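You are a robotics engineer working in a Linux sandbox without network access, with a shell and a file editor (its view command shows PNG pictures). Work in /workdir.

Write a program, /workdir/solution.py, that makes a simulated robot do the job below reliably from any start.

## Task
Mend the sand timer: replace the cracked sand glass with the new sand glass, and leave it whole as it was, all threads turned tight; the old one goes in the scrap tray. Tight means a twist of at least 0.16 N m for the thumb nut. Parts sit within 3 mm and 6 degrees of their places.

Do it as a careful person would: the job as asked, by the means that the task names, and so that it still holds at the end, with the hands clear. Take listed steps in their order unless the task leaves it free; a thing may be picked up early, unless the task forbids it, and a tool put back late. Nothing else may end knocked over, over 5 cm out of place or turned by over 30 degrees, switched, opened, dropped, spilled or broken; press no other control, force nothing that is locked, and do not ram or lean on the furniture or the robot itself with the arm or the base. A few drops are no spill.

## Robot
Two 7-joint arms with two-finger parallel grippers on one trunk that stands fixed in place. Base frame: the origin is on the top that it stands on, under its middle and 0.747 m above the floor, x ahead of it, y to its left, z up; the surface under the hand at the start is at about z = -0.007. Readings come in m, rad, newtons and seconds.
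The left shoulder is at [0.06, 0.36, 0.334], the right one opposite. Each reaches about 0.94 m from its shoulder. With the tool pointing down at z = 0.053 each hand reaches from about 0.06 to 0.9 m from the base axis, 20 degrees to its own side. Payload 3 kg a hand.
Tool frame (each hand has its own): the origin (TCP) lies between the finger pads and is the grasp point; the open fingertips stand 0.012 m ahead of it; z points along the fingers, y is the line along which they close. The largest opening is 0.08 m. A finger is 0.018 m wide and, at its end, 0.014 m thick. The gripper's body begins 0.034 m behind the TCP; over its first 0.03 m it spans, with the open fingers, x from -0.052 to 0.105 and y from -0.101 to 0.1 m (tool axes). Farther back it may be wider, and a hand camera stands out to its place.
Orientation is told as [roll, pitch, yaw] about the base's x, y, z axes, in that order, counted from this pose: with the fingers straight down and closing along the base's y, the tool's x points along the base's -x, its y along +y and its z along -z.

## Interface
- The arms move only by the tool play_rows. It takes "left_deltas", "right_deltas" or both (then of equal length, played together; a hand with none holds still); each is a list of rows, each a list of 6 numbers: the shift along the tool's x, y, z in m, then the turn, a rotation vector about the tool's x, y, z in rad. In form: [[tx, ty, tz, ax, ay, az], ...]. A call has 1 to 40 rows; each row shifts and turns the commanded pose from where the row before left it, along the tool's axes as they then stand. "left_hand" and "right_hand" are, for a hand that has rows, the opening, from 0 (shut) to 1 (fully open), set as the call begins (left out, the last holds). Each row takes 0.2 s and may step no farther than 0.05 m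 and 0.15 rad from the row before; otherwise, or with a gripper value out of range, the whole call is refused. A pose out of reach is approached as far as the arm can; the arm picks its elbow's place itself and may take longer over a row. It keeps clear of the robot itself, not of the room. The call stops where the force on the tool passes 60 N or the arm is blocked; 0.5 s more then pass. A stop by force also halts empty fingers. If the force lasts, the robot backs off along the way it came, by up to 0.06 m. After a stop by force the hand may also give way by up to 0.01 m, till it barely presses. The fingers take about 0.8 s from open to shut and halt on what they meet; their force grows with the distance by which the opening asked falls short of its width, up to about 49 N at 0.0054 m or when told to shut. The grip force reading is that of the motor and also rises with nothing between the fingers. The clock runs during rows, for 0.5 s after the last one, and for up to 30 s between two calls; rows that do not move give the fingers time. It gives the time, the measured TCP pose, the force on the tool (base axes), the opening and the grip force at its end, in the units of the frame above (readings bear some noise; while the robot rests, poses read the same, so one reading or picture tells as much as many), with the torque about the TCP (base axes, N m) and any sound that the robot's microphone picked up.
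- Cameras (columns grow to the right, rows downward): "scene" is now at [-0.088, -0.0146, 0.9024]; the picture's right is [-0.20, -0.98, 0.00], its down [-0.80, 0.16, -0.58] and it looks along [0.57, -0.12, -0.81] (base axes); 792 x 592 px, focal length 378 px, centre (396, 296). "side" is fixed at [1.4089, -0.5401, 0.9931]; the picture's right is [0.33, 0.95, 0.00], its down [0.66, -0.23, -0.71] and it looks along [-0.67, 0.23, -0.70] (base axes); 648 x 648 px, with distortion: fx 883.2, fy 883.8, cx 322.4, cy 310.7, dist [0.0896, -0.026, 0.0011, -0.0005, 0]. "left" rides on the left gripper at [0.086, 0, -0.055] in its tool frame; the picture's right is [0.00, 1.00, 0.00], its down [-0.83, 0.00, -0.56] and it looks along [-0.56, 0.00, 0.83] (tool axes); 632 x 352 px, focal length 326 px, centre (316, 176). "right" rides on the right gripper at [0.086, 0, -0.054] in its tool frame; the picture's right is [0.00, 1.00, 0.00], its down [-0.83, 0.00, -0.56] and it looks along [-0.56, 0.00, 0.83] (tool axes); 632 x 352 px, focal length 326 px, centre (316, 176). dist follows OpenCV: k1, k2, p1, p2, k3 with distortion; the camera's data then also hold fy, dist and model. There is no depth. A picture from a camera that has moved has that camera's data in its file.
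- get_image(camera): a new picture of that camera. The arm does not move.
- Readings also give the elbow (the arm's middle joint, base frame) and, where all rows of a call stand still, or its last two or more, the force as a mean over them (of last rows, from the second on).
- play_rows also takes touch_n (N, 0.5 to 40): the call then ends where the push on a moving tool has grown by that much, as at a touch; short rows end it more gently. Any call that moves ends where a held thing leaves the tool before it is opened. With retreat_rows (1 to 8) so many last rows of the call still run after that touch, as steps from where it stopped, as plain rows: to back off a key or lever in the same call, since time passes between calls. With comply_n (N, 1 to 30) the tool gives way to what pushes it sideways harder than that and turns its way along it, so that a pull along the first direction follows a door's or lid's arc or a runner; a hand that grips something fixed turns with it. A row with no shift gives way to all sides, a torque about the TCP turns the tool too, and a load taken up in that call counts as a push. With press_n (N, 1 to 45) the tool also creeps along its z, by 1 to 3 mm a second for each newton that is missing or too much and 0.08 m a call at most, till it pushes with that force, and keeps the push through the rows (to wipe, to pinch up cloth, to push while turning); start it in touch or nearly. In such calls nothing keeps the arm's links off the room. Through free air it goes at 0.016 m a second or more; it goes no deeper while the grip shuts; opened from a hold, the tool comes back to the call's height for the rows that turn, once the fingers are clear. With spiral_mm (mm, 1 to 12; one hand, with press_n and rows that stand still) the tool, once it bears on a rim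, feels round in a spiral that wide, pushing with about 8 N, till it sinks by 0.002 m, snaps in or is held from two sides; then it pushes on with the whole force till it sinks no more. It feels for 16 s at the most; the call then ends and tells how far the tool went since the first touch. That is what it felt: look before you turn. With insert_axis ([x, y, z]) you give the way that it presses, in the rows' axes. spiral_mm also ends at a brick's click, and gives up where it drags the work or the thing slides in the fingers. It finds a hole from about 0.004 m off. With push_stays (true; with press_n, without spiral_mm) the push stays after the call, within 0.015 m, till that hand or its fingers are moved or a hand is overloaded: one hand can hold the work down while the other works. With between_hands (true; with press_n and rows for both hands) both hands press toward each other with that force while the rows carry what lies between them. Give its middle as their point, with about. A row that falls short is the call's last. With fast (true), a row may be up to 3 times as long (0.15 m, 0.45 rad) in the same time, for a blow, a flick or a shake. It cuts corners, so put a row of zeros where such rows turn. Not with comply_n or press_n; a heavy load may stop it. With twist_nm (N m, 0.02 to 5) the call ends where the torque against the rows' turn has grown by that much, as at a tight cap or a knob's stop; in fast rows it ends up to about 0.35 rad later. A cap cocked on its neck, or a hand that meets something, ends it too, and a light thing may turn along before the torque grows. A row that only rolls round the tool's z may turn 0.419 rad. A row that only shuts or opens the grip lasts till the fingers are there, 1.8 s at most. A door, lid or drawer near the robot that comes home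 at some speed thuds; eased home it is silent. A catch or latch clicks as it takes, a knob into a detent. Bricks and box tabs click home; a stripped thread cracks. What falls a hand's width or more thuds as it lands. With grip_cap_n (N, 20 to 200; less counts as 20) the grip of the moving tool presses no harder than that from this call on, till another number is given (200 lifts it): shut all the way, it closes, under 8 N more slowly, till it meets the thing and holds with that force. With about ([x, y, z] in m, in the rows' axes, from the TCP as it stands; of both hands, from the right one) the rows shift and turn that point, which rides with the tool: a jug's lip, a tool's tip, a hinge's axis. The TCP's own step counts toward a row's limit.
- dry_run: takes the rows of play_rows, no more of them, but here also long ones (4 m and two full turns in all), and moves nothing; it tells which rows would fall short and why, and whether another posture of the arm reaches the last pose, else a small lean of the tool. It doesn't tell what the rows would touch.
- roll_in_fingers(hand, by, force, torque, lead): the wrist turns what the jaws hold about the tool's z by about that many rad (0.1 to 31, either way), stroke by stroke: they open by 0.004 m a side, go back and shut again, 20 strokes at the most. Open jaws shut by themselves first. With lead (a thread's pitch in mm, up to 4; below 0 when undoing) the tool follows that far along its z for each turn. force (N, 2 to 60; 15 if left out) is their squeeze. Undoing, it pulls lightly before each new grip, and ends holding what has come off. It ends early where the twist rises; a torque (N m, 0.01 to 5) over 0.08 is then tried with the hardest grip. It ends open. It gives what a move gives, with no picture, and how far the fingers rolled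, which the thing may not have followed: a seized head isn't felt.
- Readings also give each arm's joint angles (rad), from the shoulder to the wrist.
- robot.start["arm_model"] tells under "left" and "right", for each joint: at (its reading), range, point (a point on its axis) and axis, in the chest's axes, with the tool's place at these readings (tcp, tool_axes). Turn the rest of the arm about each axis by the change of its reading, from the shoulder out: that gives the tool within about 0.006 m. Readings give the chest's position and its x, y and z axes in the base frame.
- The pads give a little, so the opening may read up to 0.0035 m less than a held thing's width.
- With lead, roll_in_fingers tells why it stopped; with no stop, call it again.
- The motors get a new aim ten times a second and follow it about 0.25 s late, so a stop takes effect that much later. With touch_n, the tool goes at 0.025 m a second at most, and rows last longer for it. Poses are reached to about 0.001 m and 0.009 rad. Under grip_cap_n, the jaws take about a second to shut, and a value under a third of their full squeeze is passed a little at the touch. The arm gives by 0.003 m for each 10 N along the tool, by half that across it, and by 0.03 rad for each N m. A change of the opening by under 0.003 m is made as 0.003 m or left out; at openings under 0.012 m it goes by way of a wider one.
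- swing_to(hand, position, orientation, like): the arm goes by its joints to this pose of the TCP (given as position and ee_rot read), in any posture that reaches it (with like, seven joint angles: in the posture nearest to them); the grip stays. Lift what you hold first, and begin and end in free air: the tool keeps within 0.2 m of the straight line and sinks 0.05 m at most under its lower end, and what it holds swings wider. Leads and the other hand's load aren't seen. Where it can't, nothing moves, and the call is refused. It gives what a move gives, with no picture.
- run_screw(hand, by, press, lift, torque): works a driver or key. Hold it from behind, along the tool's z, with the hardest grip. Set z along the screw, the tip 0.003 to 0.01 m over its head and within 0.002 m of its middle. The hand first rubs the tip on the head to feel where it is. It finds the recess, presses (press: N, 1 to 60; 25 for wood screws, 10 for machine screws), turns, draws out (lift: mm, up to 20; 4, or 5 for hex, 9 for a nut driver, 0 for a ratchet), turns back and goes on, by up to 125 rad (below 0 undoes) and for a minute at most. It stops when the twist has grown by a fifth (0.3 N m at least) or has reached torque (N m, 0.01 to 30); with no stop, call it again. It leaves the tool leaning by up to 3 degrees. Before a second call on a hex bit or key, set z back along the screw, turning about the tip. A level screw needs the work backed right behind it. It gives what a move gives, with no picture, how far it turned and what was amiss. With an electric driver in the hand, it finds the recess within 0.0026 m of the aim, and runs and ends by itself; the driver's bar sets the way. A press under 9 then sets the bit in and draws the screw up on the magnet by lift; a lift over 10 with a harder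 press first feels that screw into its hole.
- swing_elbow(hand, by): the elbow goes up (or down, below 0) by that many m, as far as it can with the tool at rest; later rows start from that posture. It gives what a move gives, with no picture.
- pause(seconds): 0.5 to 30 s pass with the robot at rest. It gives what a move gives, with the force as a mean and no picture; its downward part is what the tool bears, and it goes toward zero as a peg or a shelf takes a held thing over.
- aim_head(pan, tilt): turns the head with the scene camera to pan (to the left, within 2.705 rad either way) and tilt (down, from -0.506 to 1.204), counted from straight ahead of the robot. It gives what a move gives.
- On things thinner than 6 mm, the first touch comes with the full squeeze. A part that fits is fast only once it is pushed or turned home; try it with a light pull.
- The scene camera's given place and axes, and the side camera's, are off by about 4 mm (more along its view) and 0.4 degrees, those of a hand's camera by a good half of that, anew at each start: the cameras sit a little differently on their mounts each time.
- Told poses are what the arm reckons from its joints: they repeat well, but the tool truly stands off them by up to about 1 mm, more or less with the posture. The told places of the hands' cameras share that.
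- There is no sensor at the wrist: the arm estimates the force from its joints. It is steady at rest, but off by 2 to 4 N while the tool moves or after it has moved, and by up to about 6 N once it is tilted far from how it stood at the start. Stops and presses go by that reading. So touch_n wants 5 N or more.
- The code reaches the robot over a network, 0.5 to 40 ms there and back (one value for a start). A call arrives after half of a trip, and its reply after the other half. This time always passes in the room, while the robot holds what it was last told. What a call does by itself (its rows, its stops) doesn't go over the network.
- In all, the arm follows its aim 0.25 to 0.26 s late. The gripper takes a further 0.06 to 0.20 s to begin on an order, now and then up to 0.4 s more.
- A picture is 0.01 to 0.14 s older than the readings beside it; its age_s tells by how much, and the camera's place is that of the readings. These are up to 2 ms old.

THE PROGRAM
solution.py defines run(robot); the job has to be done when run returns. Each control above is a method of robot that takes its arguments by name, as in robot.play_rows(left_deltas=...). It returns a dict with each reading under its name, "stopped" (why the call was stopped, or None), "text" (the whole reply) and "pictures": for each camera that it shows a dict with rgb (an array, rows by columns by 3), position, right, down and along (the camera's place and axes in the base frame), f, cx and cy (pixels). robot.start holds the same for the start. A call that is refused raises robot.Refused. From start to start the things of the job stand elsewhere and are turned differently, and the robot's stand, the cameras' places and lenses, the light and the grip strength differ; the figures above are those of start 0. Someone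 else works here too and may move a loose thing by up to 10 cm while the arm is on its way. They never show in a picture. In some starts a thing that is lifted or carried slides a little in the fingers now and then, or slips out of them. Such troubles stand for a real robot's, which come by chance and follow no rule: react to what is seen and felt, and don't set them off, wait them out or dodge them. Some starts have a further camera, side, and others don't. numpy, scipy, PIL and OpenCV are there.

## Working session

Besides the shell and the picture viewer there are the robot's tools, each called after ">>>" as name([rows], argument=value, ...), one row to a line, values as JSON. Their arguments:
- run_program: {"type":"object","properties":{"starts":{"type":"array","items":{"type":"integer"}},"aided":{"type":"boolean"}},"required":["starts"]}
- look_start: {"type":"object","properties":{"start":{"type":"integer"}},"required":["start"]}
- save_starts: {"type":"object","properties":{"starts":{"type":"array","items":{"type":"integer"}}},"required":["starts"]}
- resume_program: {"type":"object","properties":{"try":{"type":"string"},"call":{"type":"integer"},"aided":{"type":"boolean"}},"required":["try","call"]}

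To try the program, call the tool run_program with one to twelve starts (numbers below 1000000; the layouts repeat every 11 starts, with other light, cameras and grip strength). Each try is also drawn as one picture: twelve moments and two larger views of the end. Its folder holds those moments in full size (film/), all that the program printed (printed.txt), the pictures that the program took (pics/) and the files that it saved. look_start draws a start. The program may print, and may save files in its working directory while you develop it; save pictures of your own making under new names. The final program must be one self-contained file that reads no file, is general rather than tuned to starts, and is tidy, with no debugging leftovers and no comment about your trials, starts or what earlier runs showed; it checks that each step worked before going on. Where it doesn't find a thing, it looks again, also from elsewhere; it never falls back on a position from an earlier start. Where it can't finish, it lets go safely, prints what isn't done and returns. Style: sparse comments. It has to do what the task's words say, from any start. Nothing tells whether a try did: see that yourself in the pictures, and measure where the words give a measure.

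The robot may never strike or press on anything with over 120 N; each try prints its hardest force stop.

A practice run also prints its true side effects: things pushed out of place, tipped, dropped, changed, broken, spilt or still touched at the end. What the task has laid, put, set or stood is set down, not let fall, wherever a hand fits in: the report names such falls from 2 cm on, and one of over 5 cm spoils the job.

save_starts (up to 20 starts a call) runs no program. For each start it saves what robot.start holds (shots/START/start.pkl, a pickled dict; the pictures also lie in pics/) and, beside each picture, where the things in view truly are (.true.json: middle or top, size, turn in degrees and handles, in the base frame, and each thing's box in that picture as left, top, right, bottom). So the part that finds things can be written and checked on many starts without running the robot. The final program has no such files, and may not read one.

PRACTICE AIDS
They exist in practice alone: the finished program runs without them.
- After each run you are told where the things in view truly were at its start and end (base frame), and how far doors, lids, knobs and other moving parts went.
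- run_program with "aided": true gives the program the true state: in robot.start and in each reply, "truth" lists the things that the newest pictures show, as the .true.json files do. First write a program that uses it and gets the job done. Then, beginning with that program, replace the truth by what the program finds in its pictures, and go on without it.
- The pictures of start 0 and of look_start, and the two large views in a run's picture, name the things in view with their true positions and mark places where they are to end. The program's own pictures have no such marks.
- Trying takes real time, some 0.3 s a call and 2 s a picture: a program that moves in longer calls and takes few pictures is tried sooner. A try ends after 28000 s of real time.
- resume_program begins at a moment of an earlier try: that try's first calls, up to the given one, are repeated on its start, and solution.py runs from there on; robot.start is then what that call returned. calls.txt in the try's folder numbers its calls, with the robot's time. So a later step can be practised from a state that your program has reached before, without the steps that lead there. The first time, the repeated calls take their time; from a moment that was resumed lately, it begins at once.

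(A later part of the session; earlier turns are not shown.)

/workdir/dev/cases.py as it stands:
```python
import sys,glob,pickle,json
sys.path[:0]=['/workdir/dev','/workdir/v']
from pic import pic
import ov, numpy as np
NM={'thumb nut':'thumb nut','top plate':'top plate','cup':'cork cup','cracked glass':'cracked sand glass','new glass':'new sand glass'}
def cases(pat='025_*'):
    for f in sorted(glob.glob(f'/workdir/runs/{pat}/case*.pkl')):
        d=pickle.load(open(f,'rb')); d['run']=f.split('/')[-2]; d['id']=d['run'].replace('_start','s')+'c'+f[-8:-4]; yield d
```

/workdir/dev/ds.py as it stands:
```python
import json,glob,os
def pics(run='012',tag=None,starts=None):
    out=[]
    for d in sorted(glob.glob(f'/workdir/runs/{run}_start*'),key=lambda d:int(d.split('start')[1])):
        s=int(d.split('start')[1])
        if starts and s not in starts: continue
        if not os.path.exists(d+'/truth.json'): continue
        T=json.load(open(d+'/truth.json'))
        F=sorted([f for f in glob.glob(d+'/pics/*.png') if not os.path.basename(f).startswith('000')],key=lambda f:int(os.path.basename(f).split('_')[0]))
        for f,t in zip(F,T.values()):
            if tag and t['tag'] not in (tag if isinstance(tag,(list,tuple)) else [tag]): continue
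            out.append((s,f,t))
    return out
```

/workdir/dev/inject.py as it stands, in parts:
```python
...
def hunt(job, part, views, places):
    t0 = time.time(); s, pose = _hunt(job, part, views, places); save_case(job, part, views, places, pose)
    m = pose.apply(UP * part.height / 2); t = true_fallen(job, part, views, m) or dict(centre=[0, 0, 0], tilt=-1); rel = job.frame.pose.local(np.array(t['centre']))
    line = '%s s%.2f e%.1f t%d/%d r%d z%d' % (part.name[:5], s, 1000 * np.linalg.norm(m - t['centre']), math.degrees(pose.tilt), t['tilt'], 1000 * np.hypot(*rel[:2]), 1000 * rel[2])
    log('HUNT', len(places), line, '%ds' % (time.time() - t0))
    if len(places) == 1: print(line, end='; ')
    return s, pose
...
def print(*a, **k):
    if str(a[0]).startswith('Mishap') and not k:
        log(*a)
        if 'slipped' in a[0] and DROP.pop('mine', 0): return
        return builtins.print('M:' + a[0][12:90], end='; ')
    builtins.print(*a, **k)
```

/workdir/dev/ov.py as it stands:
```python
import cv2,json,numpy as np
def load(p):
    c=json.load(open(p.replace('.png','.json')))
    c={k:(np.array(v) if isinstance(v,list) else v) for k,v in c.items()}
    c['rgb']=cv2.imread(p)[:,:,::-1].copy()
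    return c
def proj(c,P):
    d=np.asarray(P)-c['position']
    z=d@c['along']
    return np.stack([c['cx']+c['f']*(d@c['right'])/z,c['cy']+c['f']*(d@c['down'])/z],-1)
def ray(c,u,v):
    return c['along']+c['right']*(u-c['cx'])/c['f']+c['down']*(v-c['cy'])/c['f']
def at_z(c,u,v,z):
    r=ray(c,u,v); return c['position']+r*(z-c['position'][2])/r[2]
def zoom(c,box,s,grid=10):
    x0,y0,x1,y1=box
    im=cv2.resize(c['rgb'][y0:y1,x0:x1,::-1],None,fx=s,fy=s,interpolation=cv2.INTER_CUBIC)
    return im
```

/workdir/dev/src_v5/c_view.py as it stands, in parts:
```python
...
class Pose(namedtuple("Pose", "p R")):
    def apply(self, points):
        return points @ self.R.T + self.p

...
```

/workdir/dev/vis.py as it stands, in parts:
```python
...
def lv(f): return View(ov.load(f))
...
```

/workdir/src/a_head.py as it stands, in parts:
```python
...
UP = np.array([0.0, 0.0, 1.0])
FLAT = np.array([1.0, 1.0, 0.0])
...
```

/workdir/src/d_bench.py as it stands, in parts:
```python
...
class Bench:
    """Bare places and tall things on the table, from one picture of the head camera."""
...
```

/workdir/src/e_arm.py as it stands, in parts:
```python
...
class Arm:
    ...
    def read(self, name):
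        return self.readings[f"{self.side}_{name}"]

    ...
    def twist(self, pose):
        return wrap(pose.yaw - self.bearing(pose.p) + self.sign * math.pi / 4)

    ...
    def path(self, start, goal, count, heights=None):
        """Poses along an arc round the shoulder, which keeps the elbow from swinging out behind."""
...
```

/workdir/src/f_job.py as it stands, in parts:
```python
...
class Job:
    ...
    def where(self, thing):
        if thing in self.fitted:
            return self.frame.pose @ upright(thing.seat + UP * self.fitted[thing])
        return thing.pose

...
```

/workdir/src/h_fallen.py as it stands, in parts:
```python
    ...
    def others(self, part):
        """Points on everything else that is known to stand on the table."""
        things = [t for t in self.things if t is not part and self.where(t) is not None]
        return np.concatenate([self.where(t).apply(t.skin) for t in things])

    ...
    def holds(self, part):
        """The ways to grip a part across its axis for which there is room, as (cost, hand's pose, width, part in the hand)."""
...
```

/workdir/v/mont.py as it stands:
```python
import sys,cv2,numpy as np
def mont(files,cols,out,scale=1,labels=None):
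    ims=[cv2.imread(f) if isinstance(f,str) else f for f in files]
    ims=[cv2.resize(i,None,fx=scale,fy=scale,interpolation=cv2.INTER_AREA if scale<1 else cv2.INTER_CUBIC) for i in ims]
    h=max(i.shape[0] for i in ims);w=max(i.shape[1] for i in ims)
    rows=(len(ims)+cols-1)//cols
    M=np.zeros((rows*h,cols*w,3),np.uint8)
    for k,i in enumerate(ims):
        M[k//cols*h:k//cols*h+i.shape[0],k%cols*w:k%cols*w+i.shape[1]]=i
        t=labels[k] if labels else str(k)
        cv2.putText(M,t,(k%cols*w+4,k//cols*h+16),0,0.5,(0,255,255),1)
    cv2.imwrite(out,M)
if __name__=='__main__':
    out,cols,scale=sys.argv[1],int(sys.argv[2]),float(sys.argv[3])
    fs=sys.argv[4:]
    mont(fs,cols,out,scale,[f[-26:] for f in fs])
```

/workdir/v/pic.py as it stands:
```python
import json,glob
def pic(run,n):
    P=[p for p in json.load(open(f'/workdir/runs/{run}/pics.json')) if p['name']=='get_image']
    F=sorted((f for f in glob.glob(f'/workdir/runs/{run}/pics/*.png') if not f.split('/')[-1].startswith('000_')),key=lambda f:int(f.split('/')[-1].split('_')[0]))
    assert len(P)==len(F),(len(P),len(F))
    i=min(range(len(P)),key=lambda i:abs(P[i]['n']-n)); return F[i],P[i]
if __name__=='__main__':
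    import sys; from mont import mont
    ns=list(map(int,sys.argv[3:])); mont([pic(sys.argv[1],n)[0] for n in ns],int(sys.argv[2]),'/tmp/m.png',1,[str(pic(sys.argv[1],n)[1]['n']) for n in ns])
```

>>> run_program(starts=[0,2,5,7], aided=true)

```text
start 0: the program ran to its end; ended at 578 s after 322 calls; force stops 0; side effects: none; picture: runs/042_start0/film.png
truly, at the start (base frame, m): timer frame middle [0.501, -0.275, 0.078], turned 107.0 degrees; new sand glass middle [0.351, 0.007, 0.059], turned 42.0 degrees; top plate middle [0.501, -0.275, 0.157], turned 107.0 degrees; thumb nut middle [0.458, -0.288, 0.164], turned 107.0 degrees; thumb nut middle [0.534, -0.306, 0.164], turned 107.0 degrees; thumb nut middle [0.511, -0.232, 0.164], turned 107.0 degrees; cracked sand glass middle [0.501, -0.275, 0.081], turned 107.0 degrees; scrap tray top [0.726, -0.397, -0.003], turned 141.0 degrees; timer leaflet middle [0.331, -0.377, 0.126], turned 131.0 degrees
truly, at the end (base frame, m): timer frame middle [0.501, -0.275, 0.078], turned 107.0 degrees; new sand glass middle [0.619, -0.181, 0.051], turned 16.0 degrees; top plate middle [0.501, -0.275, 0.157], turned 107.0 degrees; thumb nut middle [0.458, -0.288, 0.164], turned 107.0 degrees; thumb nut middle [0.534, -0.306, 0.164], turned 107.0 degrees; thumb nut middle [0.511, -0.232, 0.164], turned 107.0 degrees; cracked sand glass middle [0.501, -0.275, 0.081], turned 107.0 degrees; scrap tray top [0.726, -0.397, -0.003], turned 141.0 degrees
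new g s0.56 e1.4 t89/90 r89 z24; new g s0.64 e1.5 t0/0 r194 z58; new g s0.60 e0.8 t89/90 r164 z24; new g s0.65 e1.5 t0/0 r194 z58; done 320 calls 577.8 s

start 2: the program ran to its end; ended at 215 s after 99 calls; force stops 0; side effects: none; picture: runs/042_start2/film.png
truly, at the start (base frame, m): timer frame middle [0.363, 0.07, 0.081], turned 110.0 degrees; new sand glass middle [0.436, 0.281, 0.062], turned -157.0 degrees; top plate middle [0.363, 0.07, 0.159], turned 110.0 degrees; thumb nut middle [0.321, 0.055, 0.166], turned 110.0 degrees; thumb nut middle [0.398, 0.041, 0.166], turned 110.0 degrees; thumb nut middle [0.371, 0.114, 0.166], turned 110.0 degrees; cracked sand glass middle [0.363, 0.07, 0.084], turned 110.0 degrees; scrap tray top [0.39, -0.261, 0.0], turned 54.0 degrees; scrap tray middle [0.39, -0.261, 0.011], turned 54.0 degrees; spares board middle [0.472, 0.321, 0.003], turned 75.0 degrees
truly, at the end (base frame, m): timer frame middle [0.363, 0.07, 0.081], turned 110.0 degrees; new sand glass middle [0.382, 0.199, 0.02], turned -50.0 degrees; top plate middle [0.363, 0.07, 0.159], turned 110.0 degrees; thumb nut middle [0.321, 0.055, 0.166], turned 110.0 degrees; thumb nut middle [0.398, 0.041, 0.166], turned 110.0 degrees; thumb nut middle [0.371, 0.114, 0.166], turned 110.0 degrees; cracked sand glass middle [0.363, 0.07, 0.084], turned 110.0 degrees; scrap tray top [0.39, -0.261, 0.0], turned 54.0 degrees; polishing cloth middle [0.35, 0.616, 0.023], its own corners [[0.365, 0.6, -0.003], [0.334, 0.709, 0.004], [0.324, 0.558, 0.048], [0.322, 0.499, -0.003]], 19% lying open
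new g s0.54 e1.4 t91/92 r129 z24; FAILED 99 214.7 Stuck('the new glass lies out of reach') ~^^^^^^^^^^^^^^^

start 5: the program ran to its end; ended at 522 s after 231 calls; force stops 0; side effects: none; picture: runs/042_start5/film.png
truly, at the start (base frame, m): timer frame middle [0.472, -0.207, 0.081], turned 170.0 degrees; new sand glass middle [0.343, 0.012, 0.061], turned 110.0 degrees; top plate middle [0.472, -0.207, 0.159], turned 170.0 degrees; thumb nut middle [0.465, -0.252, 0.166], turned 170.0 degrees; thumb nut middle [0.514, -0.191, 0.166], turned 170.0 degrees; thumb nut middle [0.437, -0.178, 0.166], turned 170.0 degrees; cracked sand glass middle [0.472, -0.207, 0.083], turned 170.0 degrees; scrap tray top [0.754, -0.347, -0.001], turned 108.0 degrees; timer leaflet middle [0.278, -0.292, 0.128], turned 137.0 degrees; spares board middle [0.354, 0.063, 0.002], turned 112.0 degrees
truly, at the end (base frame, m): timer frame middle [0.473, -0.207, 0.081], turned 170.0 degrees; new sand glass middle [0.409, -0.161, 0.019], turned -44.0 degrees; top plate middle [0.473, -0.207, 0.159], turned 170.0 degrees; thumb nut middle [0.465, -0.251, 0.166], turned 170.0 degrees; thumb nut middle [0.515, -0.191, 0.166], turned 170.0 degrees; thumb nut middle [0.438, -0.178, 0.166], turned 170.0 degrees; cracked sand glass middle [0.472, -0.207, 0.083], turned 170.0 degrees; scrap tray top [0.754, -0.347, -0.001], turned 108.0 degrees
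new g s0.51 e0.6 t89/90 r169 z24; new g s0.50 e0.4 t89/90 r215 z24; new g s0.57 e0.4 t0/0 r154 z58; new g s0.45 e1.1 t90/90 r77 z24; FAILED 231 522.0 Stuck('the new glass lies out of reach') ~^^^^^^^^^^^^^^^

start 7: the program ran to its end; ended at 580 s after 242 calls; force stops 0; side effects: none; picture: runs/042_start7/film.png
truly, at the start (base frame, m): timer frame middle [0.499, 0.13, 0.081], turned 133.0 degrees; new sand glass middle [0.411, 0.318, 0.061], turned -158.0 degrees; top plate middle [0.498, 0.13, 0.159], turned 133.0 degrees; thumb nut middle [0.466, 0.099, 0.166], turned 133.0 degrees; thumb nut middle [0.542, 0.117, 0.166], turned 133.0 degrees; thumb nut middle [0.488, 0.174, 0.166], turned 133.0 degrees; cracked sand glass middle [0.499, 0.13, 0.083], turned 133.0 degrees; scrap tray top [0.49, -0.223, -0.001], turned 104.0 degrees; spares board middle [0.439, 0.363, 0.002], turned 88.0 degrees; scrap tray middle [0.49, -0.223, 0.01], turned 104.0 degrees
truly, at the end (base frame, m): timer frame middle [0.575, 0.01, 0.052], turned -149.0 degrees; new sand glass middle [0.488, -0.143, 0.019], turned 104.0 degrees; cork cup middle [0.603, -0.043, 0.047], turned -149.0 degrees; top plate middle [0.612, -0.059, 0.053], turned -149.0 degrees; thumb nut middle [0.577, -0.085, 0.04], turned -149.0 degrees; thumb nut middle [0.643, -0.05, 0.019], turned -149.0 degrees; thumb nut middle [0.626, -0.06, 0.095], turned -149.0 degrees; cracked sand glass middle [0.576, 0.008, 0.05], turned -144.0 degrees; scrap tray top [0.49, -0.223, -0.001], turned 104.0 degrees; polishing cloth middle [0.337, 0.627, 0.023], its own corners [[0.352, 0.612, -0.004], [0.319, 0.721, 0.004], [0.312, 0.569, 0.048], [0.311, 0.51, -0.004]], 19% lying open
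new g s0.53 e1.5 t89/90 r75 z24; new g s0.52 e1.4 t89/90 r248 z24; M:left arm doesn't reach [ 0.53 -0.1   0.07]; new g s0.52 e1.3 t89/90 r248 z24; new g s0.53 e1.3 t89/90 r248 z24; M:new glass slipped out of the fingers; M:timer isn't to be seen; FAILED 242 579.8 AttributeError("'NoneType' object has no attribute 'p'") File "solution.py", line 1454, in locate
```

```bash
cd /workdir; grep -n "dry_run" runs/042_start2/log.txt | cut -c1-230 | awk 'NR<4||NR%8==0' ; grep -c dry_run runs/042_start{2,5}/log.txt; grep -n "dry_run" runs/042_start5/log.txt | cut -c1-230 | tail -3; grep -n "HUNT\|Mishap\|> pick_up\|> lay_down\|> locate\|> calib" runs/042_start7/log.txt
```

```text
runs/042_start2/log.txt:0
runs/042_start5/log.txt:2
147:  . 77 dry_run every row is in reach
230:  . 118 dry_run every row is in reach
9:> calibrate
82:Mishap: the new glass slipped out of the fingers
88: > locate new glass
107:  HUNT 2 new g s0.52 e1.3 t89/90 r75 z24 296s
132:  HUNT 1 new g s0.53 e1.5 t89/90 r75 z24 10s
136: > pick_up new glass
155: > lay_down new glass
177: > locate new glass
201:  HUNT 2 new g s0.55 e1.6 t89/90 r248 z24 197s
227:  HUNT 1 new g s0.52 e1.4 t89/90 r248 z24 8s
231: > pick_up new glass
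242:Mishap: the left arm doesn't reach [ 0.53 -0.1   0.07]
248: > locate new glass
280:  HUNT 2 new g s0.56 e1.6 t88/90 r248 z24 179s
302:  HUNT 1 new g s0.52 e1.3 t89/90 r248 z24 9s
306: > pick_up new glass
335: > locate new glass
364:  HUNT 2 new g s0.57 e1.5 t88/90 r248 z24 166s
388:  HUNT 1 new g s0.53 e1.3 t89/90 r248 z24 8s
392: > pick_up new glass
415:Mishap: the new glass slipped out of the fingers
423: > locate new glass
447:  HUNT 2 new g s0.52 e1.4 t89/90 r274 z24 156s
455:   > calibrate
482:Mishap: the timer isn't to be seen
488: > locate new glass
```

```bash
cd /workdir && sed -n '155,176p;227,262p;306,335p;392,436p' runs/042_start7/log.txt | grep -v '^ *~' | sed -e 's/ Tz.* q / q /; s/get_image left \(timer[^ ]*\).*/img \1/' | cut -c1-250
```

```text
 > lay_down new glass
  = free_place new glass ([484.5,187.2,-5.1,470.3,181.7,-5.1,458.1,172.7,-5.1,448.7,160.9,-5.1,442.6,147.0,-5.1,440.3,132.1,-5.1,442.0,117.0,-5.1,447.5,102.9,-5.1,456.5,90.7,-5.1,468.3,81.2,-5.1,482.1,75.2,-5.1,497.1,72.9,-5.1,512.2,74.5,-5.1,526.3,8
  . 77 t167 l 6 [76.4,-36.2,-111.4] 0.00 > p [571.0,238.0,213.2] [-18.4,33.0,0.8] F [0.1,-1.3,-0.3] q [0.19,0.38,-0.10] o29.7 g64
  . 78 t172 l 26 [-130.8,-120.0,63.6] 3.03 > p [443.8,-59.4,248.4] [0.0,-55.0,177.2] F [-2.2,-1.7,0.3] q [0.41,0.68,0.30] o29.7 g64
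  . 79 swing_to left [0.60,0.67,0.06,1.39,0.48,1.91,-2.57]
  . 80 t175 l 5 [80.7,0.0,56.5] -0.00 > p [447.9,-60.8,154.3] [0.5,-51.8,177.4] F [-3.4,0.8,15.5] q [0.60,0.76,0.07] o29.5 g64
  . 81 t176 l 2 [1.6,-0.3,3.7] 0.00 > p [446.4,-61.0,153.0] [0.8,-51.2,177.1] F [-3.0,0.6,18.8] q [0.60,0.74,0.07] o29.5 g64
  . 82 t177 l 2 [1.5,-0.5,2.3] 0.00 > p [445.8,-60.8,151.5] [0.8,-50.6,177.0] F [-4.1,1.7,21.4] q [0.63,0.74,0.04] o29.5 g64
  . 83 t178 l 30 [46.8,-0.0,32.8] 0.00 uch_n=5 > p [447.8,-60.7,149.9] [0.8,-49.3,177.3] F [-3.0,-1.4,0.4] q [0.63,0.73,0.04] o29.5 g64 stopped in row 3 (left hand): the force on the tool changed by as much as was asked; the commanded pose now li
  . 84 t179 l 29 [42.1,-0.5,36.2] 0.00 uch_n=5 > p [447.5,-60.6,150.2] [0.8,-49.6,177.5] F [-2.4,-1.0,0.5] q [0.63,0.73,0.04] o29.5 g64 stopped in row 1 (left hand): the force on the tool changed by as much as was asked; the commanded pose now li
  = lower [444.9,-60.2,94.3]y177.1t55.0 -> 0.05586 
  . 85 t180 l 1 [0.0,0.0,0.0] 0.00 _hand=0.5687 > p [447.7,-60.6,150.1] [0.9,-50.1,177.5] F [-2.5,-0.5,0.0] q [0.63,0.74,0.04] o45.5 g0
  . 86 t182 l 8 [6.6,1.4,-69.7] 0.00 > p [504.8,-63.9,190.7] [0.9,-50.1,177.4] F [-1.8,-1.5,0.8] q [0.57,0.86,0.04] o45.5 g0
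  HUNT 1 new g s0.52 e1.4 t89/90 r248 z24 8s
 = locate new glass -> [375.4,-105.9,20.0]y-1.5t90.0 
 = seated new glass -> False 
 = handy new glass -> False 
 > pick_up new glass
  . 114 t254 l 1 [0.0,0.0,0.0] 0.00 _hand=0.55 > p [464.9,-136.4,153.4] [0.0,19.7,138.0] F [2.0,-1.2,-0.5] q [0.82,0.42,0.05] o43.6 g0
  . 115 dry_run every row is in reach
  . 116 t255 l 1 [0.0,0.0,0.0] 0.00 _hand=0.525 > p [464.9,-136.4,153.4] [0.0,19.7,138.0] F [2.1,-1.3,-0.5] q [0.82,0.42,0.05] o43.6 g0
  . 117 t261 l 28 [15.9,25.0,35.9] -3.24 > p [525.7,-97.5,119.3] [-18.2,33.8,-12.5] F [-2.0,-0.8,1.1] q [0.96,0.88,-0.46] o43.6 g0
  . 118 swing_to left [0.67,0.82,-0.04,1.40,0.56,1.39,0.27]
  . 119 t264 l 3 [-26.1,12.2,37.4] 0.00 > p [532.8,-98.9,93.5] [-16.3,31.1,-10.9] F [-6.1,4.3,43.8] q [0.68,0.85,-0.05] o42.9 g0
Mishap: the left arm doesn't reach [ 0.53 -0.1   0.07]
. 120 t265 l 1 [0.0,0.0,0.0] 0.00 > p [532.8,-99.2,93.4] [-16.3,30.9,-11.0] F [-5.7,3.2,43.2] q [0.68,0.85,-0.05] o42.9 g0
. 121 t266 l 7 [0.0,-0.0,-45.0] 0.00 > p [551.8,-88.9,108.1] [-18.1,33.7,-12.6] F [-2.0,-1.8,0.6] q [0.63,0.90,-0.04] o43.6 g0
> recover new glass
 > locate new glass
  > look_round [375.4,-105.9,-5.1] 0.26
   . 122 t268 l 1 [0.0,0.0,0.0] 0.00 _hand=1 > p [551.8,-89.0,108.0] [-18.1,33.7,-12.6] F [-2.1,-1.8,0.6] q [0.63,0.90,-0.04] o79.4 g0
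   . 123 t269 l 3 [13.6,-9.3,-30.7] -0.00 > p [558.4,-90.2,142.3] [-18.1,33.7,-12.6] F [-0.2,-1.7,1.0] q [0.62,0.87,-0.04] o79.4 g0
   . 124 t271 l 10 [265.1,-34.1,16.6] -0.42 > p [317.6,-130.1,266.6] [-0.1,23.1,17.2] F [-0.3,-2.4,0.2] q [0.98,0.15,0.00] o79.4 g0
   . 125 t272 l 2 [2.3,-3.2,12.8] 0.00 > p [312.5,-134.7,255.6] [-0.1,23.1,17.1] F [-1.5,-0.7,0.6] q [0.98,0.17,0.01] o79.4 g0
   . 126 img timer[563,-9,52]y-163t90
   . 127 t273 l 2 [0.2,-0.4,0.3] 0.00 > p [312.0,-136.2,255.8] [-0.1,23.1,17.1] F [-0.3,-1.9,0.5] q [0.98,0.17,0.01] o79.4 g0
   . 128 t276 l 10 [-1.1,82.8,-0.4] 1.20 > p [336.3,-48.2,252.5] [-2.9,20.5,-57.0] F [0.1,-2.4,0.1] q [0.90,0.13,0.06] o79.4 g0
 > pick_up new glass
  . 151 t341 l 1 [0.0,0.0,0.0] 0.00 _hand=0.55 > p [396.2,-128.7,153.9] [0.0,20.2,25.4] F [-0.9,-0.3,1.1] q [1.09,0.43,-0.22] o43.6 g0
  . 152 dry_run every row is in reach
  . 153 t342 l 1 [0.0,0.0,0.0] 0.00 _hand=0.525 > p [396.1,-128.7,153.9] [0.0,20.2,25.4] F [-0.8,-0.3,1.1] q [1.09,0.43,-0.22] o43.6 g0
  . 154 t344 l 6 [-144.7,7.8,-2.0] 0.55 > p [525.6,-97.3,90.0] [-18.0,33.2,-12.4] F [-1.0,-1.4,1.5] q [0.73,0.87,-0.12] o43.6 g0
  . 155 t345 l 2 [-9.5,4.5,13.8] -0.00 > p [527.0,-100.7,85.2] [-16.6,31.3,-11.0] F [-7.2,-1.6,27.0] q [0.74,0.86,-0.13] o43.6 g0
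  . 156 t346 l 2 [-3.3,4.2,7.3] 0.00 > p [527.3,-100.6,82.8] [-15.4,30.2,-10.4] F [-10.2,-3.7,38.1] q [0.76,0.86,-0.14] o43.6 g0
  . 157 t347 l 2 [-2.2,3.7,6.1] 0.00 > p [526.7,-100.8,80.8] [-14.5,29.4,-9.8] F [-10.9,-6.9,48.6] q [0.77,0.85,-0.14] o43.6 g0
  . 158 t348 l 35 [-0.0,-0.0,66.7] 0.00 uch_n=5 > p [525.6,-101.3,79.4] [-13.2,28.7,-9.0] F [-1.4,-2.3,0.5] q [0.78,0.85,-0.15] o43.6 g0 stopped in row 4 (left hand): the force on the tool changed by as much as was asked; the commanded pose now li
  . 159 t349 l 34 [5.9,-3.3,64.5] 0.00 uch_n=5 > p [523.3,-102.3,76.5] [-13.7,29.1,-9.3] F [0.3,-1.6,0.9] q [0.77,0.85,-0.14] o43.6 g0 stopped in row 4 (left hand): the force on the tool changed by as much as was asked; the commanded pose now li
  . 160 t354 l 32 [5.1,-2.8,60.8] 0.00 uch_n=5 > p [498.8,-110.5,43.7] [-13.4,28.9,-9.1] F [-1.1,-1.9,2.6] q [0.80,0.87,-0.12] o43.6 g0 stopped in row 24 (left hand): the force on the tool changed by as much as was asked; the commanded pose now l
  . 161 t356 l 11 [1.7,-0.9,19.2] 0.00 uch_n=5 > p [496.0,-111.0,41.5] [-13.1,28.8,-9.0] F [-1.4,-3.0,2.4] q [0.80,0.87,-0.12] o43.6 g0 stopped in row 5 (left hand): the force on the tool changed by as much as was asked; the commanded pose now li
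  . 162 t357 l 9 [1.4,-0.8,15.8] 0.00 uch_n=5 > p [496.4,-110.6,41.5] [-13.4,28.9,-9.1] F [-1.3,-1.6,2.9] q [0.80,0.87,-0.11] o43.6 g0 stopped in row 3 (left hand): the force on the tool changed by as much as was asked; the commanded pose now li
  = lower [490.5,-109.1,25.1]y-12.5t37.3 [576.3,189.0,795.1] -> 0.01615 
  . 163 t358 l 1 [0.0,0.0,0.0] 0.00 _hand=0.525 > p [496.5,-110.7,41.5] [-13.4,29.0,-9.1] F [-1.5,-0.3,2.6] q [0.80,0.87,-0.11] o43.6 g0
  . 164 t360 l 11 [-5.3,2.9,-59.7] 0.00 > p [531.7,-99.1,88.7] [-13.7,29.0,-9.2] F [-1.1,-2.0,0.7] q [0.75,0.84,-0.13] o43.6 g0
 > locate new glass
 > pick_up new glass
  . 193 t433 l 1 [0.0,0.0,0.0] 0.00 _hand=0.55 > p [395.7,-129.2,153.5] [-0.2,20.1,25.6] F [0.6,-0.6,0.5] q [1.04,0.42,-0.16] o43.6 g0
  . 194 dry_run every row is in reach
  . 195 t434 l 1 [0.0,0.0,0.0] 0.00 _hand=0.725 > p [395.7,-129.2,153.5] [-0.2,20.1,25.6] F [0.7,-0.6,0.6] q [1.04,0.42,-0.16] o57.4 g0
  . 196 t436 l 6 [-128.8,13.4,-9.6] 0.55 > p [512.5,-93.0,103.1] [-17.8,33.6,-12.6] F [-0.3,-1.3,1.0] q [0.70,0.81,-0.08] o57.4 g0
  . 197 t437 l 2 [-8.5,4.0,12.2] -0.00 > p [512.6,-93.5,88.2] [-17.7,33.5,-12.6] F [-2.0,-2.6,2.2] q [0.70,0.83,-0.08] o57.4 g0
  . 198 t444 l 40 [0.0,0.0,78.4] 0.00 uch_n=5 > p [477.8,-105.0,40.7] [-17.6,33.2,-12.3] F [-0.8,-1.7,1.3] q [0.73,0.86,-0.04] o57.4 g0 stopped in row 32 (left hand): the force on the tool changed by as much as was asked; the commanded pose now l
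  . 199 t445 l 12 [0.2,-0.1,20.3] 0.00 uch_n=5 > p [475.6,-105.1,38.1] [-17.3,33.3,-12.2] F [-2.1,-1.6,-0.1] q [0.74,0.86,-0.04] o57.4 g0 stopped in row 4 (left hand): the force on the tool changed by as much as was asked; the commanded pose now li
  . 200 t446 l 10 [0.1,-0.2,17.0] 0.00 uch_n=5 > p [475.0,-105.8,36.8] [-18.1,33.5,-12.6] F [-0.6,-1.5,1.8] q [0.73,0.86,-0.04] o57.4 g0 stopped in row 3 (left hand): the force on the tool changed by as much as was asked; the commanded pose now li
  . 201 t449 l 9 [0.0,0.0,15.5] 0.00 uch_n=5 > p [466.8,-108.8,26.5] [-17.6,33.0,-12.5] F [-1.5,-2.3,3.1] q [0.74,0.87,-0.03] o57.4 g0
  = lower [465.8,-108.2,24.5]y-12.6t37.7 [581.8,188.3,791.3] -> 0.001995 
  . 202 t450 l 1 [0.0,0.0,0.0] 0.00 _hand=0 > p [466.2,-108.2,25.4] [-18.0,33.5,-12.8] F [-0.5,-0.9,1.8] q [0.74,0.87,-0.03] o45.3 g63
  . 203 t452 l 15 [-0.2,-0.0,-80.0] 0.00 > p [500.9,-96.7,72.0] [-18.1,33.4,-12.8] F [-1.7,-2.0,1.6] q [0.70,0.83,-0.05] o0.0 g23 stopped in row 11 (left hand): the held thing left the tool; the commanded pose is now the measured one
Mishap: the new glass slipped out of the fingers
. 204 t453 l 1 [0.0,0.0,0.0] 0.00 > p [500.8,-96.7,71.7] [-18.1,33.4,-12.8] F [-2.2,-2.2,1.5] q [0.70,0.84,-0.05] o0.0 g48
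. 205 t454 l 1 [0.0,0.0,0.0] 0.00 _hand=0.0875 > p [500.8,-96.7,71.7] [-18.1,33.4,-12.8] F [-2.2,-2.2,1.6] q [0.70,0.84,-0.05] o5.9 g0
. 206 t456 l 7 [-0.0,0.0,-45.0] 0.00 > p [527.2,-87.9,108.1] [-18.1,33.4,-12.8] F [-1.4,-1.4,0.3] q [0.66,0.82,-0.06] o5.9 g0
> recover new glass
 > locate new glass
  > look_round [410.5,-94.0,-5.1] 0.26
   . 207 t457 l 1 [0.0,0.0,0.0] 0.00 _hand=1 > p [527.2,-88.0,108.0] [-18.1,33.4,-12.8] F [-1.4,-1.6,0.3] q [0.67,0.82,-0.06] o79.6 g0
   . 208 t458 l 2 [13.9,-6.6,-20.1] 0.00 > p [527.3,-88.0,133.6] [-18.1,33.4,-12.8] F [0.0,-2.7,2.1] q [0.66,0.78,-0.06] o79.6 g0
   . 209 t460 l 8 [212.4,-37.1,-15.6] -0.49 > p [348.6,-127.1,255.4] [-0.1,20.3,21.6] F [0.8,-1.8,0.4] q [1.00,0.19,-0.07] o79.6 g0
   . 210 t461 l 2 [0.1,-0.1,0.0] 0.00 > p [349.0,-128.2,255.3] [-0.1,20.3,21.6] F [0.6,-1.4,0.3] q [1.00,0.19,-0.07] o79.6 g0
   . 211 img timer[575,10,52]y-149t91
   . 212 t464 l 10 [-1.2,82.8,-0.4] 1.20 > p [367.3,-38.7,255.4] [0.0,20.3,-51.5] F [-0.3,-1.7,-0.9] q [0.92,0.16,-0.01] o79.6 g0
   . 213 img timer[575,10,52]y-149t91
```

View /workdir/runs/042_start7/film.png

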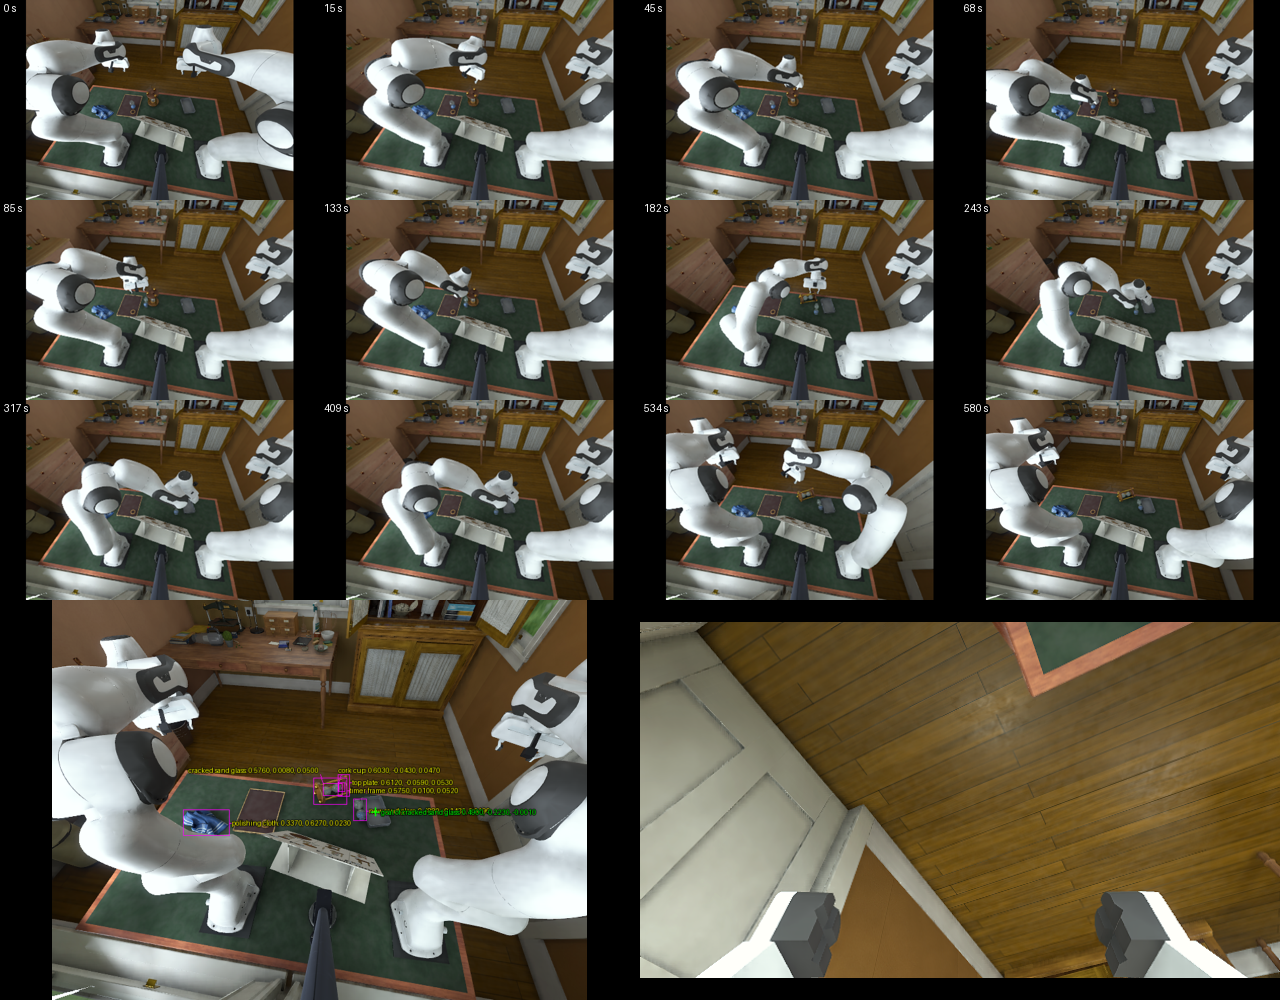

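```bash
cd /workdir && sed -n '130,154p;177,190p' runs/042_start7/log.txt | grep -v '^ *~' | sed -e 's/ Tz.* q / q /; s/get_image left \(timer[^ ]* new s[^ ]*\).*/img \1/' | cut -c1-200; cat dev/ik.py | head -40; ls runs/042_start7/film
```

```text
   . 67 img timer[499,130,81]y133 new s[485,205,19]y101t90
  = look_round [485.0,205.9,-3.6] 0.1584 -> (view58 view62 view64 view67) 
  HUNT 1 new g s0.53 e1.5 t89/90 r75 z24 10s
 = locate new glass -> [427.8,194.7,19.7]y11.2t89.5 
 = seated new glass -> False 
 = handy new glass -> False 
 > pick_up new glass
  . 68 t148 l 1 [0.0,0.0,0.0] 0.00 _hand=0.55 > p [464.3,168.9,202.0] [0.2,20.1,56.0] F [-0.9,0.1,-0.4] q [0.34,-0.04,0.00] o44.0 g0
  . 69 dry_run every row is in reach
  . 70 t150 l 1 [0.0,0.0,0.0] 0.00 _hand=0.525 > p [464.3,168.9,202.0] [0.2,20.1,56.0] F [-0.8,0.0,-0.2] q [0.34,-0.04,0.00] o40.9 g0
  . 71 t151 l 2 [0.5,0.0,-1.4] 0.00 > p [464.3,168.9,204.1] [0.2,20.1,56.0] F [0.0,-0.9,0.1] q [0.34,-0.04,0.00] o40.9 g0
  . 72 t153 l 8 [-117.0,-3.2,-39.7] 0.80 > p [571.4,237.1,184.9] [-18.5,33.1,0.6] F [-0.2,-1.4,0.1] q [0.21,0.42,-0.13] o40.9 g0
  . 73 t155 l 5 [-61.3,29.0,89.3] -0.00 > p [571.5,236.6,73.2] [-18.4,33.1,0.7] F [-1.0,-1.0,1.2] q [0.20,0.62,-0.10] o40.9 g0
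  . 74 t161 l 31 [-0.0,-0.0,59.6] 0.00 uch_n=5 > p [540.6,218.0,25.2] [-18.4,33.1,0.7] F [-0.1,0.0,1.5] q [0.22,0.67,-0.07] o40.9 g0
  = lower [540.8,218.3,25.5]y1.0t37.2 [514.4,317.6,796.6] -> -0.000406 
  . 75 t162 l 1 [0.0,0.0,0.0] 0.00 _hand=0 > p [540.6,218.0,25.3] [-18.4,33.1,0.7] F [-0.2,0.3,1.5] q [0.22,0.67,-0.07] o34.3 g64
  . 76 t165 l 11 [-0.0,0.0,-60.0] 0.00 > p [572.1,237.0,73.0] [-18.4,33.0,0.8] F [-2.1,-1.4,-0.7] q [0.19,0.62,-0.09] o29.7 g64
 > locate new glass
  > look_round [453.4,-61.8,-5.1] 0.26
   . 87 t183 l 1 [0.0,0.0,0.0] 0.00 _hand=1 > p [504.8,-63.9,190.7] [0.9,-50.1,177.4] F [-1.7,-1.6,0.8] q [0.57,0.86,0.04] o79.4 g0
   . 88 t184 l 3 [-42.0,0.5,-35.7] 0.00 > p [505.7,-63.7,245.5] [0.9,-50.0,177.4] F [-2.5,-2.0,1.4] q [0.56,0.81,0.07] o79.4 g0
   . 89 t187 l 11 [8.9,38.0,-9.5] 0.56 > p [508.8,-105.9,254.6] [0.3,19.8,142.7] F [0.6,-0.8,-1.2] q [0.80,0.25,0.01] o79.4 g0
   . 90 t188 l 2 [-0.2,-0.2,-0.1] 0.00 > p [508.9,-105.9,254.4] [0.3,19.7,142.7] F [0.8,-0.8,-1.2] q [0.80,0.25,0.01] o79.4 g0
   . 91 img timer[542,-13,52]y-161t90 new s[433,-109,19]y-93t90
   . 92 t188 l 2 [-0.2,-0.2,-0.1] 0.00 > p [508.7,-105.0,255.4] [0.3,19.7,142.7] F [-0.1,-1.3,0.0] q [0.80,0.24,0.01] o79.4 g0
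   . 93 t191 l 12 [-0.5,-83.9,-0.2] -1.41 > p [505.7,-14.7,255.0] [-0.3,19.7,-131.5] F [-0.3,-1.7,-1.5] q [1.04,0.21,-0.27] o79.4 g0
exec(open('/workdir/dev/vis.py').read())
st=pickle.load(open('/workdir/shots/0/start.pkl','rb'))
def fk(side,q):
    m=st['arm_model'][side]; R=np.eye(3); p=np.zeros(3); pts=[]
    for a,c,ax,x in zip(m['at'],m['point'],m['axis'],q):
        pts.append(R@c+p); r=Rotation.from_rotvec(unit(np.array(ax))*(x-a)).as_matrix(); p=p+R@(c-r@c); R=R@r
    return R@m['tcp']+p+[0,0,.334],R@np.array(m['tool_axes']).T,np.array(pts)+[0,0,.334]
def ik(side,P):
    m=st['arm_model'][side]; lo,hi=np.array(m['range']).T; Rt=P.R@np.diag([-1,1,-1]); sh=np.array([0.06,0.36 if side=='left' else -0.36])
    def f(q):
        p,R,pts=fk(side,q); return np.r_[(p-P.p)*100,Rotation.from_matrix(R.T@Rt).as_rotvec()*20,0.05*q[2]]
    r=least_squares(f,[math.atan2(*(P.p[:2]-sh)[::-1]),0.2,0,2,0,0.8,0],bounds=(lo+.05,hi-.05)); return r.x,np.abs(r.fun[:6]).max(),fk(side,r.x)[2]
if __name__=='__main__':
  for name,c in {'0':(.501,-.275),'2':(.363,.07),'7':(.499,.13),'6':(.425,-.062)}.items():
    for az in (-60,-80,-100,-120,-140):
        h=math.radians(az); d=np.array([math.cos(h),math.sin(h),0])
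        q,e,pts=ik('left',upright(np.r_[c,0.175]-0.043*d,h).nudged([0,0,0,0,-0.95,0]))
        print(name,az,'err%.2f'%e,np.round(q,2),'elbow',np.round(pts[3],2),'wrist',np.round(pts[5],2))
00_0s.png
01_15s.png
02_45s.png
03_68s.png
04_85s.png
05_133s.png
06_182s.png
07_243s.png
08_317s.png
09_409s.png
10_534s.png
11_580s.png
```

```bash
cd /workdir && cat > dev/t_hunt.py <<'EOF'
import sys,time; sys.path[:0]=['/workdir/dev']
from cases import *
exec(open('/workdir/dev/vis.py').read())
START=pickle.load(open('/workdir/shots/0/start.pkl','rb'))
class R0: start=START; Refused=Exception
OLD={'thumb nut 1':'first thumb nut','thumb nut 2':'second thumb nut','thumb nut 3':'third thumb nut'}
def setup(d,load=True):
    job=Job(R0); by={t.name:t for t in job.things}; by.update({a:by[b] for a,b in OLD.items()})
    for n,p in d['poses'].items(): by[n].pose=None if p is None else Pose(*p)
    job.fitted={by[n]:r for n,r in d['fitted'].items()}
    b=job.bench=Bench.__new__(Bench); b.z=d['z']; b.room=d.get('room'); b.heights=d.get('heights')
    b.cells=np.stack(np.meshgrid(*map(np.arange,b.SIZE),[0],indexing="ij"),-1)[:,:,0]*b.CELL+np.r_[b.CORNER,b.z]
    job.arm=job.arms[d['side']=='right']
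    views=[]
    for w in d['views'] if load else []:
        v=lv(pic(d['run'],w['n'])[0]); v.camera=Pose(*w['camera']); v.hand=Pose(*w['hand']); v.covered=np.unpackbits(w['covered']).reshape(v.covered.shape); views.append(v)
    part=by[d['part']]; part.pose=None; name=NM['thumb nut' if 'nut' in d['part'] else d['part']]
    c=list({tuple(t['centre']):t for v in d['views'] for t in v['truth'] if t['name']==name}.values())
    if part in job.nuts:
        o=[job.where(n).apply(UP*.01) for n in job.nuts if n is not part]
        c=[t for t in c if min(np.linalg.norm(x-t['centre']) for x in o)>0.006]
    if 'places' not in d: d['places']=[(d['p0'][0]*FLAT+UP*d['z'],0.2)]+[(job.frame.pose.p+UP*z,0.06) for z in part.ledges]
    return job,part,views,c
def one(d):
    job,part,views,c=setup(d); t0=time.time()
    s,pose=job.hunt(part,views,d['places']); m=pose.apply(UP*part.height/2)
    t=min(c,key=lambda t:np.linalg.norm(m-t['centre'])) if c else dict(centre=[0,0,0],tilt=-1)
    far=max([x for x,p in job.found if np.linalg.norm(p.p-m)>0.025]+[0])
    alt=max([x for x,p in job.near if p.R[:,2]@pose.R[:,2]<0.7]+[-99]); ev=max(x for x,p in job.near)
    e=np.linalg.norm(m-t['centre'])*1000; tl=math.degrees(pose.tilt)
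    bad=e>2.5 or min(abs(tl-t['tilt']),abs(180-tl-t['tilt']) if part is job.old else 99)>6
    return bad,'%s %s%s s%.2f far%.2f ev%d/%d e%.1f t%d/%d %ds%s'%(d['id'][1:],part.name[:5],'*'*(len(d['places'])==1),s,far,ev,alt,e,tl,t['tilt'],time.time()-t0,' BAD n%d'%len(c) if bad else '')
if __name__=='__main__':
    from multiprocessing import Pool
    D=[d for d in cases(sys.argv[1]) if len(sys.argv)<3 or any(a in d['id'] or a in d['part'] or (a=='wide' and len(d['places'])>1) for a in sys.argv[2:])]
    with Pool(2) as P:
        for bad,l in P.imap(one,D): print(l,flush=True)
EOF
cat > dev/t_hold.py <<'EOF'
exec(open('/workdir/dev/t_hunt.py').read().split("if __name__")[0])
ims=[]
for d in cases(sys.argv[1]):
    if len(d['places'])>1 or (len(sys.argv)>2 and not any(a in d['id'] for a in sys.argv[2:])): continue
    job,part,views,c=setup(d,False); part.pose=Pose(*d['found']); out=[]
    for arm in job.arms:
        job.arm=arm; t0=time.time(); o=sorted(job.holds(part),key=lambda x:x[0])
        out.append('%s n%d '%(arm.side[0],len(o))+('c%.1f tilt%d w%d tw%.1f'%(o[0][0],math.degrees(o[0][1].tilt),o[0][2]*1000,arm.twist(o[0][1])) if o else '')+' %.1fs'%(time.time()-t0))
    print(d['id'],part.name[:5],'t%d'%math.degrees(part.pose.tilt),*out)
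    b=job.bench; im=np.dstack([(b.room>0)*60,(b.room>0)*90,b.heights*900]).astype(np.uint8); im=cv2.resize(im,None,fx=6,fy=6,interpolation=cv2.INTER_NEAREST)
    for P,col in ((job.others(part),(255,255,255)),(part.pose.apply(part.skin),(0,255,255))):
        for p in P: cv2.circle(im,tuple(np.int32(((p[:2]-b.CORNER)/b.CELL+.5)*6))[::-1],0,col,-1)
    ims.append(np.ascontiguousarray(im[150:650,300:900][::-1,::-1]))
mont(ims[:6],2,'/tmp/m.png',1,['']*99)
EOF
export OMP_NUM_THREADS=1 OPENBLAS_NUM_THREADS=1; ls runs/042_*/case*; python dev/t_hold.py '042_start[25]'
```

```text
runs/042_start0/case0066.pkl
runs/042_start0/case0079.pkl
runs/042_start0/case0112.pkl
runs/042_start0/case0121.pkl
runs/042_start0/case0152.pkl
runs/042_start0/case0167.pkl
runs/042_start0/case0225.pkl
runs/042_start0/case0258.pkl
runs/042_start2/case0059.pkl
runs/042_start2/case0075.pkl
runs/042_start5/case0062.pkl
runs/042_start5/case0075.pkl
runs/042_start5/case0105.pkl
runs/042_start5/case0116.pkl
runs/042_start5/case0143.pkl
runs/042_start5/case0154.pkl
runs/042_start5/case0189.pkl
runs/042_start5/case0206.pkl
runs/042_start7/case0054.pkl
runs/042_start7/case0067.pkl
runs/042_start7/case0099.pkl
runs/042_start7/case0113.pkl
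runs/042_start7/case0138.pkl
runs/042_start7/case0150.pkl
runs/042_start7/case0179.pkl
runs/042_start7/case0192.pkl
runs/042_start7/case0219.pkl
042s2c0075 new g t91 l n0  0.4s r n0  0.4s
042s5c0075 new g t89 l n29 c2.1 tilt0 w46 tw-1.5 0.4s r n16 c2.1 tilt15 w46 tw1.5 0.4s
042s5c0116 new g t89 l n70 c2.6 tilt15 w30 tw-0.3 0.3s r n78 c0.6 tilt44 w46 tw0.3 0.3s
042s5c0154 new g t0 l n354 c0.1 tilt10 w30 tw1.0 0.5s r n325 c0.0 tilt0 w46 tw-0.1 0.5s
042s5c0206 new g t90 l n0  0.3s r n0  0.3s
```

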